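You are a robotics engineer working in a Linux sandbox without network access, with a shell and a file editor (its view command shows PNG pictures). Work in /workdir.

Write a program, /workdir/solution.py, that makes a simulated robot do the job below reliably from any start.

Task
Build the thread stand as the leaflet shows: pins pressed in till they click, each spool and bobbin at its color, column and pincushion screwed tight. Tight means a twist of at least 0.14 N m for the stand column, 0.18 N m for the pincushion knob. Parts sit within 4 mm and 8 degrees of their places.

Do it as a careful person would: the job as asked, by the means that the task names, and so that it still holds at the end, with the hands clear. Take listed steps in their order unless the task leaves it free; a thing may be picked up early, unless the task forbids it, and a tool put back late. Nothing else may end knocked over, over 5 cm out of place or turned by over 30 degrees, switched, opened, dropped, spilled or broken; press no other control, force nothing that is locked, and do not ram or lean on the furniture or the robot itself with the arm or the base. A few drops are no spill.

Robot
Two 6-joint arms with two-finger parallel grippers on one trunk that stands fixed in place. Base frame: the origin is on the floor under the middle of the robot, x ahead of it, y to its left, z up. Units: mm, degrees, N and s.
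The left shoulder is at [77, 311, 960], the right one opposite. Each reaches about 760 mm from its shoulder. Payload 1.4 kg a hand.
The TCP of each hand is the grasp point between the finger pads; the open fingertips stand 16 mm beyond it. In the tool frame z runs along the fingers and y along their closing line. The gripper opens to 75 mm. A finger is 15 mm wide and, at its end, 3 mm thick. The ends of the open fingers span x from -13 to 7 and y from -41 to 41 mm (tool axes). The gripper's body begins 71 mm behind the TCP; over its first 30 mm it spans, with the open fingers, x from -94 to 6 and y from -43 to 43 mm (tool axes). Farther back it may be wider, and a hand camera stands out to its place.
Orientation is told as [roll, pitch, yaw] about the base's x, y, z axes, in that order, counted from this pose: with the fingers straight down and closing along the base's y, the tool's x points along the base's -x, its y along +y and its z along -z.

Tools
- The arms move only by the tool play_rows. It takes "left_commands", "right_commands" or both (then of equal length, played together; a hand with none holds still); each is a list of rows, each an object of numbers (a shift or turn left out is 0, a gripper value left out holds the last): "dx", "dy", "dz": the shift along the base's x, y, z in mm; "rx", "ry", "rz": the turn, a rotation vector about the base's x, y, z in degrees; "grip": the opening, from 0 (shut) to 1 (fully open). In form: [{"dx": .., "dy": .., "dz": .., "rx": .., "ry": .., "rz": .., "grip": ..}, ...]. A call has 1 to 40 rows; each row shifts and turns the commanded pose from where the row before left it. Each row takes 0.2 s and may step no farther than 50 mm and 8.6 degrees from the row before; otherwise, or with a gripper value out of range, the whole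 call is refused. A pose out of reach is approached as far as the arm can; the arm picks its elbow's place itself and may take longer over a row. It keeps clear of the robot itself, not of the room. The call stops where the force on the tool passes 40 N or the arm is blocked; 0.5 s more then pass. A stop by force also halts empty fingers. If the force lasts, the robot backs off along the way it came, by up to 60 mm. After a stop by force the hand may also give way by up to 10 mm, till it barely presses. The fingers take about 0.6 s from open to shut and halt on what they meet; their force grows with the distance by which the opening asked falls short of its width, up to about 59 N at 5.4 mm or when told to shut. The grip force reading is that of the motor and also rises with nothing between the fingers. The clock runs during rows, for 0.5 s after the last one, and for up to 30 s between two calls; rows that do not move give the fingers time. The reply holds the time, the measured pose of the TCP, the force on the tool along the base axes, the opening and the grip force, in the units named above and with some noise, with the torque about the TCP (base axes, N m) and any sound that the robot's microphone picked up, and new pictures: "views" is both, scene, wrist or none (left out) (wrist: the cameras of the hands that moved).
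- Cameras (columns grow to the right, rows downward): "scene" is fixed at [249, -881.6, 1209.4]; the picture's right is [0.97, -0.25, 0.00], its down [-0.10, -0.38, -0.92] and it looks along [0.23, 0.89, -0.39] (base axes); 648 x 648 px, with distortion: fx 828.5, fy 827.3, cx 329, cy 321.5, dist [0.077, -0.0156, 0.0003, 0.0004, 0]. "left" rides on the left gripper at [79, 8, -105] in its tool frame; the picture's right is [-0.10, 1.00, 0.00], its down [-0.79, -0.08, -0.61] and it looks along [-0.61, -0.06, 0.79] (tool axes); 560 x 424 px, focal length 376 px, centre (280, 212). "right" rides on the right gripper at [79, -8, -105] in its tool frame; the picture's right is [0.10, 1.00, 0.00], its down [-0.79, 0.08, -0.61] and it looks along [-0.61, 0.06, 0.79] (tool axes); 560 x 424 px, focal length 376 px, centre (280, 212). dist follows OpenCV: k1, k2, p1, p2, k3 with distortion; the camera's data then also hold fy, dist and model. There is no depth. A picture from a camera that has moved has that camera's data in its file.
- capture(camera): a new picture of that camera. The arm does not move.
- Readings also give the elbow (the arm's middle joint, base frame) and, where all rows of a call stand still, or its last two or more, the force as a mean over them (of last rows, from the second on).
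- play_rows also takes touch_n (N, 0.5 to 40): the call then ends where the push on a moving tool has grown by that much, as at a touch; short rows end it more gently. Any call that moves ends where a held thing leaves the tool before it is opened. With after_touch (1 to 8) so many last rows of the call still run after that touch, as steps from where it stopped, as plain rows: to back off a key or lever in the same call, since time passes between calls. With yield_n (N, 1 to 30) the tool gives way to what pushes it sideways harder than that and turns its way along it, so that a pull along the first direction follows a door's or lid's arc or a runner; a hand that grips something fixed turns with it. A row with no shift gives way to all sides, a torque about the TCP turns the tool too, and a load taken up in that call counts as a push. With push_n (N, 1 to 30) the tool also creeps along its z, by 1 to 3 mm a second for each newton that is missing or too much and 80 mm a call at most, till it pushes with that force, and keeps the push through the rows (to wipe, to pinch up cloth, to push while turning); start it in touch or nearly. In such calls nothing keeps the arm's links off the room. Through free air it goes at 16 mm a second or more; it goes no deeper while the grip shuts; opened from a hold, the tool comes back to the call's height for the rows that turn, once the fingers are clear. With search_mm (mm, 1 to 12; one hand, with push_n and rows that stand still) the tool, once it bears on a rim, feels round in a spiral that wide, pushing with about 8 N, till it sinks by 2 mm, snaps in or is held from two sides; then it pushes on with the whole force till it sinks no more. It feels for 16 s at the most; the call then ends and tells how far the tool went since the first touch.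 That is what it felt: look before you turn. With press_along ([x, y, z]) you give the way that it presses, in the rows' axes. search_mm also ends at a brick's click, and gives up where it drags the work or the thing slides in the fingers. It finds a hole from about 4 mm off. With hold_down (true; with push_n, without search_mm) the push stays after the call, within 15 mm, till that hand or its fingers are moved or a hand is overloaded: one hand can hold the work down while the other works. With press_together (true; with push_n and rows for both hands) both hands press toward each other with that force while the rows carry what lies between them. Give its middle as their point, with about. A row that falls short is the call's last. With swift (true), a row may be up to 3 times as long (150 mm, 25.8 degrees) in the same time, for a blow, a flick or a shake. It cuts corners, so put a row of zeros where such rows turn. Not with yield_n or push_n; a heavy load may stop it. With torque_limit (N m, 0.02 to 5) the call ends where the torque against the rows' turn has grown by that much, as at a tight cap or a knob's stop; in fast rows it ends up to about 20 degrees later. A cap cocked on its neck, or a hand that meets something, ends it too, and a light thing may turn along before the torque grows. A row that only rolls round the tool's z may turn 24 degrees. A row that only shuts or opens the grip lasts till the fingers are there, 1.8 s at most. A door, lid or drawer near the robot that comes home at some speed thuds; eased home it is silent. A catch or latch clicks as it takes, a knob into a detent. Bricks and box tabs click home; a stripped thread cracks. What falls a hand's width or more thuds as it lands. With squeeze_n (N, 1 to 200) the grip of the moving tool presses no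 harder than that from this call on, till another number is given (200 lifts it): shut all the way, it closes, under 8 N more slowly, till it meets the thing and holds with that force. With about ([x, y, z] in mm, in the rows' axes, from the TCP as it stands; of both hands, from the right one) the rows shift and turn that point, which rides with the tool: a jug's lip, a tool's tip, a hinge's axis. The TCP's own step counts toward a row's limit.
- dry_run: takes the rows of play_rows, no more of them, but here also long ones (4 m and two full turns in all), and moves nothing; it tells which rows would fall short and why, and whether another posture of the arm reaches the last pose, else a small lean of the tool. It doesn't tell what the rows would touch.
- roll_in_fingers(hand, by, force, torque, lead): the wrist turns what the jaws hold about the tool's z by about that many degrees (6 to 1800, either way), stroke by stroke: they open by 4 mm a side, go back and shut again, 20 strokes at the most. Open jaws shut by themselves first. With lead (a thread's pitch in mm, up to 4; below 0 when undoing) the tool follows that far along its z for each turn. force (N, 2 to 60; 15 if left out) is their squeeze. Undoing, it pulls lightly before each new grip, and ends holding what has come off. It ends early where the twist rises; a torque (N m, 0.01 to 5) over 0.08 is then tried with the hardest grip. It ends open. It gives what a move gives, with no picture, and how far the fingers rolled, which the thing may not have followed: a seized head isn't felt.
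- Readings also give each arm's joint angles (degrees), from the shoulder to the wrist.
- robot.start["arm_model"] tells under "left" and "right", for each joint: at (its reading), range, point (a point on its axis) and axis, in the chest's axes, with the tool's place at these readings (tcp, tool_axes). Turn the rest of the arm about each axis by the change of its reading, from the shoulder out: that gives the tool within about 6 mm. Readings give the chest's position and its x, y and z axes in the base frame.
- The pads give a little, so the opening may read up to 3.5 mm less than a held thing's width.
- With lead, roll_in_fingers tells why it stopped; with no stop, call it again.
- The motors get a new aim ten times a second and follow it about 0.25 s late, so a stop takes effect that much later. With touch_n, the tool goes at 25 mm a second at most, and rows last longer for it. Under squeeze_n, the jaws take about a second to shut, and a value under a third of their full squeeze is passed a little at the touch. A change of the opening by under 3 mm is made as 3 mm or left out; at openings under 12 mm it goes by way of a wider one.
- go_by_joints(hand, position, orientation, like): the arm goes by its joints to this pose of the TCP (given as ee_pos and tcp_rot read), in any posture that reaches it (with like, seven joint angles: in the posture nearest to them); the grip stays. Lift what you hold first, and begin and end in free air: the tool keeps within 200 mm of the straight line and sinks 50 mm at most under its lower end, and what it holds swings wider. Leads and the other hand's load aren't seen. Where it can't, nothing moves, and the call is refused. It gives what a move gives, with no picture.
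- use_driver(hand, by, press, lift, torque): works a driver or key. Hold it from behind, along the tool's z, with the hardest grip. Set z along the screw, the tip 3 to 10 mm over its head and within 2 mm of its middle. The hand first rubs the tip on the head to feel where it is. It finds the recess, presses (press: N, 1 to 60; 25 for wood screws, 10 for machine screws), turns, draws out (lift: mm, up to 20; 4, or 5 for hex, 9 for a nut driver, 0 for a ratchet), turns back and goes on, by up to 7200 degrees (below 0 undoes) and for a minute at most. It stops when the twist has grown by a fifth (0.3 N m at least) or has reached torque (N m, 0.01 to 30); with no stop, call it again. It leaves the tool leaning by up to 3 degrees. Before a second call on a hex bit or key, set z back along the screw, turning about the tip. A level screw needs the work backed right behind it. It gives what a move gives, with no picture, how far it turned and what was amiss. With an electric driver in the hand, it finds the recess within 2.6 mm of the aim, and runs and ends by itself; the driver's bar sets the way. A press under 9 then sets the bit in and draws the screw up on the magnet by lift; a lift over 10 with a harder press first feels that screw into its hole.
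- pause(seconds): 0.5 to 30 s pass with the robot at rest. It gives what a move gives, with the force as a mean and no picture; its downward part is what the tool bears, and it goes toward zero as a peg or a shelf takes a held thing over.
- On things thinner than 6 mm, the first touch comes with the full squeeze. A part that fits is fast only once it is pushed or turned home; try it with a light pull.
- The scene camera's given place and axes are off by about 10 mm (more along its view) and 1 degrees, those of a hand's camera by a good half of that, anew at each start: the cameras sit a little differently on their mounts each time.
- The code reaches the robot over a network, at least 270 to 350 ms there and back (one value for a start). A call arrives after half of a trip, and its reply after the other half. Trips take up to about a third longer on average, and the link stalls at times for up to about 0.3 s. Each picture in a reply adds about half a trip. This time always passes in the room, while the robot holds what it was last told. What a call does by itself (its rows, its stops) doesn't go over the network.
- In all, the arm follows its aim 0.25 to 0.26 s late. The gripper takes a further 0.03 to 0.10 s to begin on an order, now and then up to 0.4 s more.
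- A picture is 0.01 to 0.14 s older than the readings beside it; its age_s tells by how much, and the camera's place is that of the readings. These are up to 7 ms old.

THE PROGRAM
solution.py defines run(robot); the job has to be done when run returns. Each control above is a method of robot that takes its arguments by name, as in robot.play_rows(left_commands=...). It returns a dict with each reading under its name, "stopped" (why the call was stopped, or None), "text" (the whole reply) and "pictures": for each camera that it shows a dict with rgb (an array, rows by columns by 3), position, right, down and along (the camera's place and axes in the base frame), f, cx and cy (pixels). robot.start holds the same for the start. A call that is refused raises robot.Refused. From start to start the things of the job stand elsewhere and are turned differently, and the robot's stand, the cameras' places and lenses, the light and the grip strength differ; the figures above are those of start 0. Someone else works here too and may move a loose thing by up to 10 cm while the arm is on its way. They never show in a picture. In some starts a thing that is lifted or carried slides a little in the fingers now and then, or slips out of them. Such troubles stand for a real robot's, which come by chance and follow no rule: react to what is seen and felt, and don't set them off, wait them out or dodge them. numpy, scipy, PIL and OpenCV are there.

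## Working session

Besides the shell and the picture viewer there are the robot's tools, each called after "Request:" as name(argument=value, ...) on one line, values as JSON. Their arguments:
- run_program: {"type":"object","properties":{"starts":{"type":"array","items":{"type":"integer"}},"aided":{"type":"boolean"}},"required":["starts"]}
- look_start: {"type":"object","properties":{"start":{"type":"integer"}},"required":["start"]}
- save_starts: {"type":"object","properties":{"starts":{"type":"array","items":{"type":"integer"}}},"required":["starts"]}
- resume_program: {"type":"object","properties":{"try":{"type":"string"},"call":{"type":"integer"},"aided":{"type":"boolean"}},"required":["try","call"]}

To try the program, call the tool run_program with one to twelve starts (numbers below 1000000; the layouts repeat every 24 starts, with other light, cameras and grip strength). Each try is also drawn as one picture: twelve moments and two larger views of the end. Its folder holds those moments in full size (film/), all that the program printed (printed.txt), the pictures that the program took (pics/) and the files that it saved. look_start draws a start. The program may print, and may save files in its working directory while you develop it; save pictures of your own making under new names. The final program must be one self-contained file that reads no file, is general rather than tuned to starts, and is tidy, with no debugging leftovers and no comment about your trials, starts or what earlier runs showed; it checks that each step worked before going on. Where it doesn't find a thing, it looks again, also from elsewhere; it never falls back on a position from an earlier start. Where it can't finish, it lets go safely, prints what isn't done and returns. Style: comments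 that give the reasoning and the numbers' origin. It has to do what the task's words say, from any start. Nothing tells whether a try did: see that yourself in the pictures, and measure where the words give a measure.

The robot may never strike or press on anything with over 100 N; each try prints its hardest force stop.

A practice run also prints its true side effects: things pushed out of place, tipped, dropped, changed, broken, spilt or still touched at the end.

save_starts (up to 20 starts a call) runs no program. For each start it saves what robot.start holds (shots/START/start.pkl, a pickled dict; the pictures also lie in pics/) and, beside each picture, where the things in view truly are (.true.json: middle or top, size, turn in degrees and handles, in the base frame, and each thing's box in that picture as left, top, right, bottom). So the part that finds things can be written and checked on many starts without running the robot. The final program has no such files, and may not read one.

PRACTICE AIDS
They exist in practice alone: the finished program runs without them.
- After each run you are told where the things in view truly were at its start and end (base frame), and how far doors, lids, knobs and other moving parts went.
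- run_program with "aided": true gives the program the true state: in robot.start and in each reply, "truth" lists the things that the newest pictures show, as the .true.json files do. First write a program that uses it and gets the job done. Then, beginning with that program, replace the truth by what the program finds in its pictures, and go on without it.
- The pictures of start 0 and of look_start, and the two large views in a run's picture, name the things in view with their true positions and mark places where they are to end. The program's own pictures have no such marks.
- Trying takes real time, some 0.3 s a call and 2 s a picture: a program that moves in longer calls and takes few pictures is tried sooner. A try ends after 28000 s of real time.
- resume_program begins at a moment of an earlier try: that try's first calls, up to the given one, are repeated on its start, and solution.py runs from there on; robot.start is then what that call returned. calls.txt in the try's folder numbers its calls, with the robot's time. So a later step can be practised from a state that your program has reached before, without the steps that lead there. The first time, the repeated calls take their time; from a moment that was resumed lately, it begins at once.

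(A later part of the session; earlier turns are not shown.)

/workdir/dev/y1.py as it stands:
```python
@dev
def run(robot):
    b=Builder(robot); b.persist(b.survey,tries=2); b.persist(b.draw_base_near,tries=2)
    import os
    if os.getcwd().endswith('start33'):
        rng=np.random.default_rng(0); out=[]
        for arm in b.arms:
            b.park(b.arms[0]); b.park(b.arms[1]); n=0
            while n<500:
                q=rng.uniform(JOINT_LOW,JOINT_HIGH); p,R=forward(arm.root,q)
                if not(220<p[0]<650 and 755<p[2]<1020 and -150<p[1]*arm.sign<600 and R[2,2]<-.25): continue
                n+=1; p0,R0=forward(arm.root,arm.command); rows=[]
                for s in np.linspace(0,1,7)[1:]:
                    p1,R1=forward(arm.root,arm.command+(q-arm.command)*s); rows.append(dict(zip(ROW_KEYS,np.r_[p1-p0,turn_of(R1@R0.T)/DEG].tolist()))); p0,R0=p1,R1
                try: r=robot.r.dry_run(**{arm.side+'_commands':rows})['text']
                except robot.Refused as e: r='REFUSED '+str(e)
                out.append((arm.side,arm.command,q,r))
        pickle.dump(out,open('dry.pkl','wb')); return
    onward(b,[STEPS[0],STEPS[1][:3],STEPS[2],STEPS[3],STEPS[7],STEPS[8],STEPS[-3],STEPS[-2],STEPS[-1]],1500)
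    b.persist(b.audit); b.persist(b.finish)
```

Request:
run_program(starts=[1,4,9,8,14,21,33], aided=true)

```text
start 1: the program ran to its end; ended at 1918 s after 942 calls; force stops 0; side effects: none; picture: runs/032_start1/film.png
truly, at the start (base frame, mm): thread stand base middle [490.0, 71.0, 767.0], turned 91.0 degrees; embroidery spool middle [576.0, 344.0, 780.0], turned -72.0 degrees; bobbin middle [430.0, 290.0, 764.0], turned 90.0 degrees; embroidery spool middle [490.0, 230.0, 780.0], turned 90.0 degrees; bobbin middle [492.0, 309.0, 764.0], turned 75.0 degrees; embroidery spool middle [550.0, 230.0, 780.0], turned 90.0 degrees; bobbin middle [479.0, 457.0, 756.0], turned -75.0 degrees; embroidery spool middle [579.0, 399.0, 780.0], turned 58.0 degrees; bobbin middle [440.0, 383.0, 764.0], turned 170.0 degrees; embroidery spool middle [550.0, 290.0, 780.0], turned 90.0 degrees; bobbin middle [444.0, 242.0, 764.0], turned -64.0 degrees; notions dish middle [375.0, -133.0, 765.0], turned -71.0 degrees; thimble middle [418.0, -293.0, 769.0], turned 155.0 degrees; spool pin middle [514.0, -120.0, 799.0], turned 98.0 degrees; spool pin middle [519.0, -157.0, 799.0], turned 98.0 degrees; spool pin middle [525.0, -194.0, 799.0], turned 98.0 degrees
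truly, at the end (base frame, mm): thread stand base middle [393.0, 44.0, 767.0], turned 77.0 degrees; embroidery spool middle [408.0, -10.0, 794.0], turned -172.0 degrees; bobbin middle [409.0, -10.0, 823.0], turned 40.0 degrees; embroidery spool middle [490.0, 230.0, 780.0], turned 90.0 degrees; bobbin middle [492.0, 309.0, 764.0], turned 75.0 degrees; embroidery spool middle [550.0, 230.0, 780.0], turned 90.0 degrees; bobbin middle [479.0, 457.0, 756.0], turned -75.0 degrees; embroidery spool middle [579.0, 399.0, 780.0], turned 58.0 degrees; bobbin middle [440.0, 383.0, 764.0], turned 170.0 degrees; embroidery spool middle [550.0, 290.0, 780.0], turned 90.0 degrees; bobbin middle [444.0, 242.0, 764.0], turned -64.0 degrees; notions dish middle [393.0, 45.0, 875.0], turned -144.0 degrees; thimble middle [448.0, 31.0, 783.0], turned -154.0 degrees; spool pin middle [354.0, 3.0, 798.0], turned 114.0 degrees; spool pin middle [525.0, -193.0, 799.0], turned 98.0 degrees; spool pin middle [530.0, -230.0, 799.0], turned 98.0 degrees

start 4: the program ran to its end; ended at 1845 s after 890 calls; force stops 0; side effects: none; picture: runs/032_start4/film.png
truly, at the start (base frame, mm): thread stand base middle [504.0, -28.0, 767.0], turned -103.0 degrees; embroidery spool middle [549.0, 282.0, 772.0], turned -156.0 degrees; bobbin middle [380.0, 190.0, 764.0], turned 90.0 degrees; embroidery spool middle [426.0, 162.0, 780.0], turned 132.0 degrees; bobbin middle [447.0, 295.0, 764.0], turned -79.0 degrees; embroidery spool middle [529.0, 124.0, 780.0], turned -52.0 degrees; bobbin middle [359.0, 375.0, 756.0], turned 152.0 degrees; embroidery spool middle [513.0, 338.0, 780.0], turned -113.0 degrees; bobbin middle [363.0, 234.0, 764.0], turned -124.0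 degrees; embroidery spool middle [518.0, 203.0, 780.0], turned 123.0 degrees; bobbin middle [366.0, 148.0, 764.0], turned -173.0 degrees; notions dish middle [408.0, -191.0, 765.0], turned -73.0 degrees; thimble middle [523.0, -404.0, 758.0], turned 114.0 degrees; spool pin middle [493.0, -216.0, 799.0], turned 87.0 degrees; spool pin middle [492.0, -252.0, 799.0], turned 87.0 degrees; spool pin middle [490.0, -289.0, 799.0], turned 87.0 degrees
truly, at the end (base frame, mm): thread stand base middle [384.0, -36.0, 767.0], turned -176.0 degrees; embroidery spool middle [549.0, 282.0, 772.0], turned -156.0 degrees; bobbin middle [380.0, 190.0, 764.0], turned 90.0 degrees; embroidery spool middle [435.0, -60.0, 794.0], turned 101.0 degrees; bobbin middle [435.0, -61.0, 823.0], turned -164.0 degrees; embroidery spool middle [529.0, 124.0, 780.0], turned -52.0 degrees; bobbin middle [359.0, 375.0, 756.0], turned 152.0 degrees; embroidery spool middle [513.0, 338.0, 780.0], turned -113.0 degrees; bobbin middle [363.0, 234.0, 764.0], turned -124.0 degrees; embroidery spool middle [518.0, 203.0, 780.0], turned 123.0 degrees; bobbin middle [366.0, 148.0, 764.0], turned -173.0 degrees; notions dish middle [383.0, -36.0, 875.0], turned -91.0 degrees; thimble middle [523.0, -404.0, 758.0], turned 114.0 degrees; spool pin middle [438.0, -298.0, 760.0], turned -107.0 degrees; spool pin middle [435.0, -62.0, 798.0], turned 72.0 degrees; spool pin middle [489.0, -289.0, 799.0], turned 87.0 degrees

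start 9: the program ran to its end; ended at 1611 s after 835 calls; force stops 0; side effects: none; picture: runs/032_start9/film.png
truly, at the start (base frame, mm): thread stand base middle [588.0, -52.0, 767.0], turned -93.0 degrees; embroidery spool middle [588.0, 256.0, 780.0], turned -79.0 degrees; bobbin middle [395.0, 226.0, 760.0], turned -92.0 degrees; embroidery spool middle [452.0, 164.0, 780.0], turned -106.0 degrees; bobbin middle [482.0, 274.0, 764.0], turned 31.0 degrees; embroidery spool middle [525.0, 147.0, 780.0], turned -172.0 degrees; bobbin middle [406.0, 332.0, 760.0], turned 78.0 degrees; embroidery spool middle [573.0, 370.0, 772.0], turned -142.0 degrees; bobbin middle [417.0, 267.0, 764.0], turned -67.0 degrees; embroidery spool middle [548.0, 188.0, 780.0], turned 79.0 degrees; bobbin middle [445.0, 94.0, 756.0], turned -93.0 degrees; notions dish middle [365.0, -427.0, 764.0], turned -97.0 degrees; thimble middle [347.0, -191.0, 758.0], turned 86.0 degrees; spool pin middle [533.0, -232.0, 799.0], turned 90.0 degrees; spool pin middle [533.0, -269.0, 799.0], turned 90.0 degrees; spool pin middle [533.0, -306.0, 799.0], turned 90.0 degrees
truly, at the end (base frame, mm): thread stand base middle [415.0, -19.0, 767.0], turned -121.0 degrees; embroidery spool middle [415.0, 38.0, 794.0], turned -147.0 degrees; bobbin middle [415.0, 39.0, 823.0], turned -102.0 degrees; embroidery spool middle [465.0, 10.0, 794.0], turned -74.0 degrees; bobbin middle [465.0, 10.0, 823.0], turned -14.0 degrees; embroidery spool middle [525.0, 147.0, 780.0], turned -172.0 degrees; bobbin middle [406.0, 332.0, 760.0], turned 78.0 degrees; embroidery spool middle [548.0, 188.0, 780.0], turned 79.0 degrees; bobbin middle [445.0, 94.0, 756.0], turned -93.0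 degrees; notions dish middle [415.0, -20.0, 875.0], turned -28.0 degrees; thimble middle [347.0, -191.0, 758.0], turned 86.0 degrees; spool pin middle [464.0, -48.0, 798.0], turned 74.0 degrees; spool pin middle [416.0, 38.0, 798.0], turned 148.0 degrees; spool pin middle [533.0, -343.0, 799.0], turned 90.0 degrees; spool pin middle [533.0, -380.0, 799.0], turned 90.0 degrees; stand column middle [415.0, -19.0, 827.0], turned 101.0 degrees

start 8: the program ran to its end; ended at 1881 s after 954 calls; force stops 0; side effects: none; picture: runs/032_start8/film.png
truly, at the start (base frame, mm): thread stand base middle [525.0, -6.0, 767.0], turned -164.0 degrees; embroidery spool middle [500.0, 300.0, 780.0], turned 90.0 degrees; bobbin middle [381.0, 219.0, 764.0], turned -18.0 degrees; embroidery spool middle [440.0, 180.0, 780.0], turned 90.0 degrees; bobbin middle [421.0, 274.0, 764.0], turned 163.0 degrees; embroidery spool middle [500.0, 180.0, 780.0], turned 90.0 degrees; bobbin middle [381.0, 420.0, 756.0], turned -42.0 degrees; embroidery spool middle [547.0, 399.0, 772.0], turned -112.0 degrees; bobbin middle [354.0, 301.0, 764.0], turned 60.0 degrees; embroidery spool middle [556.0, 240.0, 763.0], turned 91.0 degrees; bobbin middle [368.0, 142.0, 760.0], turned -37.0 degrees; notions dish middle [348.0, -143.0, 765.0], turned 53.0 degrees; thimble middle [453.0, -187.0, 769.0], turned 16.0 degrees; spool pin middle [480.0, -187.0, 799.0], turned 85.0 degrees; spool pin middle [476.0, -224.0, 799.0], turned 85.0 degrees; spool pin middle [473.0, -261.0, 799.0], turned 85.0 degrees
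truly, at the end (base frame, mm): thread stand base middle [360.0, -7.0, 767.0], turned 154.0 degrees; embroidery spool middle [415.0, -3.0, 794.0], turned 61.0 degrees; bobbin middle [416.0, -3.0, 823.0], turned -81.0 degrees; embroidery spool middle [390.0, -54.0, 794.0], turned 25.0 degrees; bobbin middle [391.0, -54.0, 823.0], turned 87.0 degrees; embroidery spool middle [500.0, 180.0, 780.0], turned 90.0 degrees; bobbin middle [381.0, 420.0, 756.0], turned -42.0 degrees; bobbin middle [354.0, 301.0, 764.0], turned 60.0 degrees; embroidery spool middle [556.0, 240.0, 763.0], turned 91.0 degrees; bobbin middle [368.0, 142.0, 760.0], turned -37.0 degrees; notions dish middle [359.0, -6.0, 875.0], turned 99.0 degrees; thimble middle [384.0, 44.0, 783.0], turned 47.0 degrees; spool pin middle [334.0, -58.0, 798.0], turned 59.0 degrees; spool pin middle [391.0, -54.0, 798.0], turned 50.0 degrees; spool pin middle [469.0, -298.0, 799.0], turned 84.0 degrees; spool pin middle [466.0, -335.0, 799.0], turned 84.0 degrees

start 14: the program ran to its end; ended at 1578 s after 810 calls; force stops 0; side effects: none; picture: runs/032_start14/film.png
truly, at the start (base frame, mm): thread stand base middle [528.0, 148.0, 767.0], turned 173.0 degrees; embroidery spool middle [562.0, 449.0, 780.0], turned 91.0 degrees; bobbin middle [408.0, 368.0, 761.0], turned 15.0 degrees; embroidery spool middle [465.0, 321.0, 780.0], turned -45.0 degrees; bobbin middle [481.0, 460.0, 764.0], turned -26.0 degrees; embroidery spool middle [565.0, 329.0, 780.0], turned 91.0 degrees; bobbin middle [421.0, 534.0, 764.0], turned -74.0 degrees; embroidery spool middle [566.0, 537.0, 780.0], turned 45.0 degrees; bobbin middle [426.0, 467.0, 764.0], turned -160.0 degrees; embroidery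 spool middle [503.0, 383.0, 780.0], turned 3.0 degrees; bobbin middle [410.0, 298.0, 761.0], turned 1.0 degrees; notions dish middle [410.0, -51.0, 765.0], turned 92.0 degrees; thimble middle [557.0, -186.0, 761.0], turned 83.0 degrees; spool pin middle [512.0, -46.0, 799.0], turned 92.0 degrees; spool pin middle [513.0, -83.0, 799.0], turned 92.0 degrees; spool pin middle [515.0, -120.0, 799.0], turned 92.0 degrees
truly, at the end (base frame, mm): thread stand base middle [412.0, 122.0, 767.0], turned -173.0 degrees; embroidery spool middle [457.0, 157.0, 794.0], turned 92.0 degrees; bobbin middle [457.0, 157.0, 823.0], turned -19.0 degrees; embroidery spool middle [464.0, 100.0, 794.0], turned -87.0 degrees; bobbin middle [464.0, 100.0, 823.0], turned -91.0 degrees; embroidery spool middle [565.0, 329.0, 780.0], turned 91.0 degrees; bobbin middle [421.0, 534.0, 764.0], turned -74.0 degrees; embroidery spool middle [566.0, 537.0, 780.0], turned 45.0 degrees; bobbin middle [426.0, 467.0, 764.0], turned -160.0 degrees; embroidery spool middle [503.0, 383.0, 780.0], turned 3.0 degrees; bobbin middle [410.0, 298.0, 761.0], turned 1.0 degrees; notions dish middle [412.0, 122.0, 875.0], turned 84.0 degrees; thimble middle [405.0, 178.0, 783.0], turned 96.0 degrees; spool pin middle [420.0, 65.0, 798.0], turned 91.0 degrees; spool pin middle [465.0, 100.0, 798.0], turned 145.0 degrees; spool pin middle [458.0, 157.0, 798.0], turned 104.0 degrees

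start 21: the program ran to its end; ended at 1589 s after 789 calls; force stops 0; side effects: none; picture: runs/032_start21/film.png
truly, at the start (base frame, mm): thread stand base middle [498.0, -9.0, 767.0], turned 10.0 degrees; embroidery spool middle [546.0, 312.0, 772.0], turned -177.0 degrees; bobbin middle [380.0, 240.0, 764.0], turned 90.0 degrees; embroidery spool middle [427.0, 175.0, 780.0], turned 177.0 degrees; bobbin middle [440.0, 300.0, 764.0], turned 90.0 degrees; embroidery spool middle [522.0, 199.0, 780.0], turned -1.0 degrees; bobbin middle [408.0, 355.0, 764.0], turned 54.0 degrees; embroidery spool middle [518.0, 419.0, 763.0], turned -179.0 degrees; bobbin middle [380.0, 313.0, 764.0], turned 81.0 degrees; embroidery spool middle [500.0, 240.0, 780.0], turned 90.0 degrees; bobbin middle [380.0, 180.0, 764.0], turned 90.0 degrees; notions dish middle [309.0, -208.0, 764.0], turned 37.0 degrees; thimble middle [449.0, -177.0, 769.0], turned -84.0 degrees; spool pin middle [482.0, -176.0, 799.0], turned 90.0 degrees; spool pin middle [482.0, -213.0, 799.0], turned 90.0 degrees; spool pin middle [482.0, -250.0, 799.0], turned 90.0 degrees
truly, at the end (base frame, mm): thread stand base middle [388.0, 1.0, 767.0], turned -48.0 degrees; embroidery spool middle [333.0, 19.0, 794.0], turned 165.0 degrees; bobbin middle [334.0, 19.0, 823.0], turned 55.0 degrees; embroidery spool middle [376.0, 57.0, 794.0], turned 133.0 degrees; bobbin middle [376.0, 57.0, 823.0], turned 57.0 degrees; embroidery spool middle [522.0, 199.0, 780.0], turned -1.0 degrees; bobbin middle [408.0, 355.0, 764.0], turned 54.0 degrees; embroidery spool middle [518.0, 419.0, 763.0], turned -179.0 degrees; bobbin middle [380.0, 313.0, 764.0], turned 81.0 degrees;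 embroidery spool middle [500.0, 240.0, 780.0], turned 90.0 degrees; bobbin middle [380.0, 180.0, 764.0], turned 90.0 degrees; notions dish middle [388.0, 1.0, 875.0], turned 20.0 degrees; thimble middle [330.0, -44.0, 780.0], turned -68.0 degrees; spool pin middle [431.0, 39.0, 798.0], turned 93.0 degrees; spool pin middle [334.0, 19.0, 798.0], turned 139.0 degrees; spool pin middle [377.0, 57.0, 798.0], turned 152.0 degrees

start 33: the program ran to its end; ended at 591 s after 1057 calls; force stops 0; side effects: none; picture: runs/032_start33/film.png
truly, at the start (base frame, mm): thread stand base middle [588.0, -51.0, 767.0], turned -93.0 degrees; embroidery spool middle [588.0, 257.0, 780.0], turned -79.0 degrees; bobbin middle [395.0, 226.0, 760.0], turned -92.0 degrees; embroidery spool middle [451.0, 164.0, 780.0], turned -106.0 degrees; bobbin middle [482.0, 274.0, 764.0], turned 31.0 degrees; embroidery spool middle [525.0, 147.0, 780.0], turned -172.0 degrees; bobbin middle [406.0, 332.0, 760.0], turned 78.0 degrees; embroidery spool middle [573.0, 371.0, 772.0], turned -141.0 degrees; bobbin middle [417.0, 267.0, 764.0], turned -67.0 degrees; embroidery spool middle [548.0, 188.0, 780.0], turned 79.0 degrees; bobbin middle [445.0, 94.0, 756.0], turned -93.0 degrees; notions dish middle [366.0, -427.0, 764.0], turned -97.0 degrees; thimble middle [347.0, -190.0, 758.0], turned 86.0 degrees; spool pin middle [533.0, -232.0, 799.0], turned 90.0 degrees; spool pin middle [533.0, -269.0, 799.0], turned 90.0 degrees; spool pin middle [533.0, -306.0, 799.0], turned 90.0 degrees
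truly, at the end (base frame, mm): thread stand base middle [409.0, -25.0, 767.0], turned -121.0 degrees; embroidery spool middle [588.0, 257.0, 780.0], turned -79.0 degrees; bobbin middle [395.0, 226.0, 760.0], turned -92.0 degrees; embroidery spool middle [451.0, 164.0, 780.0], turned -106.0 degrees; bobbin middle [482.0, 274.0, 764.0], turned 31.0 degrees; embroidery spool middle [525.0, 147.0, 780.0], turned -172.0 degrees; bobbin middle [406.0, 332.0, 760.0], turned 78.0 degrees; embroidery spool middle [573.0, 371.0, 772.0], turned -141.0 degrees; bobbin middle [417.0, 267.0, 764.0], turned -67.0 degrees; embroidery spool middle [548.0, 188.0, 780.0], turned 79.0 degrees; bobbin middle [445.0, 94.0, 756.0], turned -93.0 degrees; notions dish middle [366.0, -427.0, 764.0], turned -97.0 degrees; thimble middle [347.0, -190.0, 758.0], turned 86.0 degrees; spool pin middle [533.0, -232.0, 799.0], turned 90.0 degrees; spool pin middle [533.0, -269.0, 799.0], turned 90.0 degrees; spool pin middle [533.0, -306.0, 799.0], turned 90.0 degrees
```

```bash
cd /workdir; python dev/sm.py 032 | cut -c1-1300
```

```text
032_start1 |drag|col slidp40 slidp41 slidp42 slidp43 slidp44 slidp45 slidp46 slidp47 slidp47 <base is not where it was p59>|col looks1 T0.39|pin slidp68 slidp69 slidp70 slidp71 slidp72 slidp73 slidp73|pin slidp80 slidp81 slidp82 slidp83 slidp84 slidp85 slidp86 slidp87 slidp87 h=8.2p88 <hand skids while it presses p89>|pin h=8.1p91 looks1 <hand skids while it presses p92>|pin h=8.9p94 looks1 <hand skids while it presses p95> GAVEUP|rspo slidp101 slidp102 slidp103 slidp104 slidp105 slidp106 slidp106|rbob slidp112 slidp113 slidp114 slidp115 slidp116 slidp117 slidp118 slidp119 slidp119x2|thi slidp125 slidp126 slidp127 slidp128 slidp129 slidp130 slidp131 <right arm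 cannot go straight there p131> slidp133 put|thi slidp139 slidp140 slidp141 slidp142 slidp143 slidp144 slidp145 slidp146 slidp147 slidp148 slidp149 slidp150 slidp151 slidp152 slidp153 slidp154 slidp155 slidp155x3|dis slidp161 slidp162 slidp163 slidp164 slidp165 slidp165|cush slidp171 slidp172 slidp173 slidp174 slidp175 slidp176 slidp177 slidp178 slidp179 slidp180 slidp181 slidp182 slidp183 slidp184 slidp185 slidp186 slidp186x4 T0.47|drag h=-1.7p209 t1918 cpu114
032_start4 |drag|col slidp40 slidp41 slidp42 slidp43 slidp44 slidp45 slidp46 slidp47 slidp48 slidp49 slidp50 slidp51 slidp52 slidp53 slidp54 slidp55 slidp56 slidp57 slidp58 slidp59 slidp60 slidp61 slidp62 slidp63 slidp64 slidp65 slidp66 slidp66x5 T0.46|pin slidp84 <base is not where it was p85> slidp86 put|pin slidp92 slidp93 slidp94 slidp95 slidp96 slidp97 slidp98 slidp99 slidp99|pin <there is no way to bring pin to its place p103>|pin <there is no way to bring pin to its place p105>|pin <there is no way to bring pin to its place p107> GAVEUP|yspo slidp112 slidp113 slidp114 slidp115 slidp116 slidp117 slidp118 slidp118|ybob slidp124 slidp125 slidp126 slidp127 slidp128 slidp129 slidp130 slidp131 slidp132 slidp133 slidp134 slidp135 slidp136 slidp137 slidp138 slidp139 slidp140 slidp141 slidp142 slidp143 slidp143x4 h=-1.8p144|thi <there is no way to bring thimble to its place p146>|thi <there is no way to bring thimble to its place p148>|thi <there is no way to bring thimble to its place p150> GAVEUP|dis slidp155 slidp156 slidp157 slidp158 slidp159 slidp159|cush slidp165 slidp166 slidp167 slidp168 slidp169 slidp170 slidp171 slidp172 slidp172 <base is not where it was p187>|cush looks1 T0.46|drag t1845 cpu103
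032_start8 |drag|col slidp40 slidp41 slidp42 slidp43 slidp44 slidp45 slidp45 T0.38|pin slidp64 slidp66 slidp67 slidp68 slidp69 slidp70 slidp71 slidp72 slidp73 slidp74 slidp75 slidp76 slidp76x2|pin slidp83 slidp84 slidp85 slidp86 slidp87 slidp88 slidp89 slidp90 slidp90|pin slidp97 slidp98 slidp99 slidp100 slidp101 slidp102 slidp103 slidp104 slidp104|rspo slidp111 slidp112 slidp113 slidp114 slidp115 slidp116 slidp117 slidp117|yspo slidp123 slidp124 slidp125 slidp126 slidp127 slidp128 slidp129 slidp129|rbob slidp135 slidp136 slidp137 slidp138 slidp139 slidp140 slidp140 h=-2.2p141|ybob slidp146 slidp147 slidp148 slidp149 slidp150 slidp151 slidp152 slidp152|thi slidp158 slidp159 slidp160 slidp161 slidp162 slidp163 slidp164 slidp164|dis slidp170 slidp171 slidp172 slidp173 slidp174 slidp175 slidp175|cush slidp181 slidp182 slidp183 slidp184 slidp185 slidp186 slidp187 slidp188 slidp188 T0.44|drag t1881 cpu119
032_start9 |drag|col slidp40 slidp41 slidp42 slidp43 slidp44 slidp45 slidp46 slidp46 T0.65|pin slidp65 slidp67 slidp68 slidp69 slidp70 slidp71 slidp72 slidp73 slidp74 slidp75 slidp76 slidp77 slidp78 slidp79 slidp80 slidp81 slidp81x3|pin slidp88 slidp89 slidp90 slidp91 slidp92 slidp93 slidp94 slidp95 slidp95 STOP: stopped in row 2 (right hand): the arm  <right arm was stopped: stopped in row 2 (right hand): arm wa p95> slidp97 put|pin slidp103 slidp104 slidp105 slidp106 slidp107 slidp108 slidp109 slidp110 slidp111 slidp112 slidp113 slidp114 slidp115 slidp116 slidp117 slidp118 slidp119 slidp119x3|pin slidp126 slidp127 slidp128 slidp129 slidp130 slidp131 slidp131|rspo slidp138 slidp139 slidp140 slidp141 slidp142 slidp143 slidp144 slidp144|yspo slidp150 slidp151 slidp152 slidp153 slidp154 slidp154|rbob slidp160 slidp161 slidp162 slidp163 slidp164 slidp165 slidp166 slidp166|ybob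 slidp172 slidp173 slidp174 slidp175 slidp176 slidp176|thi <there is no way to bring thimble to its place p179>|thi <there is no way to bring thimble to its place p181>|thi <there is no way to bring thimble to its place p183> GAVEUP|dis slidp188 slidp189 slidp190 slidp191 slidp192 slidp193 slidp194 slidp195 slidp196 slidp197 slidp198 slidp198x2|drag t1611 cpu94
032_start14 |drag|col slidp40 slidp41 slidp42 slidp43 slidp44 slidp45 slidp46 slidp47 slidp48 slidp49 slidp49x2 T0.44|pin slidp67 slidp68 slidp69 slidp70 slidp71 slidp72 slidp73 slidp74 slidp74|pin slidp81 slidp82 slidp83 slidp84 slidp85 slidp86 slidp87 slidp88 slidp89 slidp90 slidp91 slidp91x2|pin slidp97 slidp98 slidp99 slidp100 slidp101 slidp102 slidp103 slidp104 slidp105 slidp106 slidp107 slidp108 slidp109 slidp110 slidp111 slidp112 slidp113 slidp114 slidp115 slidp116 slidp117 slidp118 slidp119 slidp119x4|rspo slidp125 slidp126 slidp127 slidp128 slidp129 slidp130 slidp131 slidp131|yspo slidp137 slidp138 slidp139 slidp140 slidp141 slidp141|rbob slidp147 slidp148 slidp149 slidp150 slidp151 slidp152 slidp152 h=-2.6p153|ybob slidp158 slidp159 slidp160 slidp161 slidp162 slidp163 slidp164 slidp164|thi slidp170 slidp171 put|thi slidp177 slidp178 slidp179 slidp180 slidp181 slidp182 slidp183 slidp183|dis slidp189 slidp190 slidp191 slidp192 slidp193 slidp193|drag h=-1.7p198 t1578 cpu102
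032_start21 |drag|col slidp40 slidp41 slidp42 slidp43 slidp44 slidp45 slidp46 slidp47 slidp47 T0.69|pin slidp66 slidp68 slidp69 slidp70 slidp71 slidp72 slidp73 slidp74 slidp74|pin slidp81 slidp82 slidp83 slidp84 slidp85 slidp86 slidp87 slidp88 slidp88|pin slidp95 slidp96 slidp97 slidp98 slidp99 slidp100 slidp100|rspo slidp107 slidp108 slidp109 slidp110 slidp110|yspo slidp116 slidp117 slidp118 slidp119 slidp120 slidp120|rbob slidp126 slidp127 slidp128 slidp129 slidp130 slidp131 slidp132 slidp132 h=-2.6p133|ybob <yellow bobbin is not where it was p137>|ybob miss slidp149 slidp150 slidp151 slidp152 slidp153 slidp154 slidp155 slidp156 slidp157 slidp158 slidp159 slidp160 slidp160x2|thi slidp166 slidp167 slidp168 slidp169 slidp170 slidp171 slidp171 <thimble is not in its place p176>|thi miss <there is no way to bring thimble to its place p184>|thi <there is no way to bring thimble to its place p186> GAVEUP|dis slidp191 slidp192 slidp193 slidp194 slidp195 slidp196 slidp197 slidp198 slidp199 slidp200 slidp201 slidp202 slidp203 slidp204 slidp205 slidp205x3|drag t1589 cpu114
032_start33 |drag t248 cpu61
```

```bash
cd /workdir; wc -l src/* dev/trace.py dev/y1.py dev/sm.py; ls runs | tail -12
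```

```text
   162 src/10_geometry.py
    56 src/20_hand.py
   252 src/30_arm.py
   167 src/40_view.py
   248 src/50_things.py
    35 src/55_shapes.py
   120 src/60_calibrate.py
   202 src/70_table.py
   336 src/75_plan.py
   204 src/80_look.py
   181 src/85_handle.py
   338 src/90_build.py
   117 dev/trace.py
    20 dev/y1.py
    27 dev/sm.py
  2465 total
030_start3
031_start1
031_start3
031_start4
031_start9
032_start1
032_start14
032_start21
032_start33
032_start4
032_start8
032_start9
```

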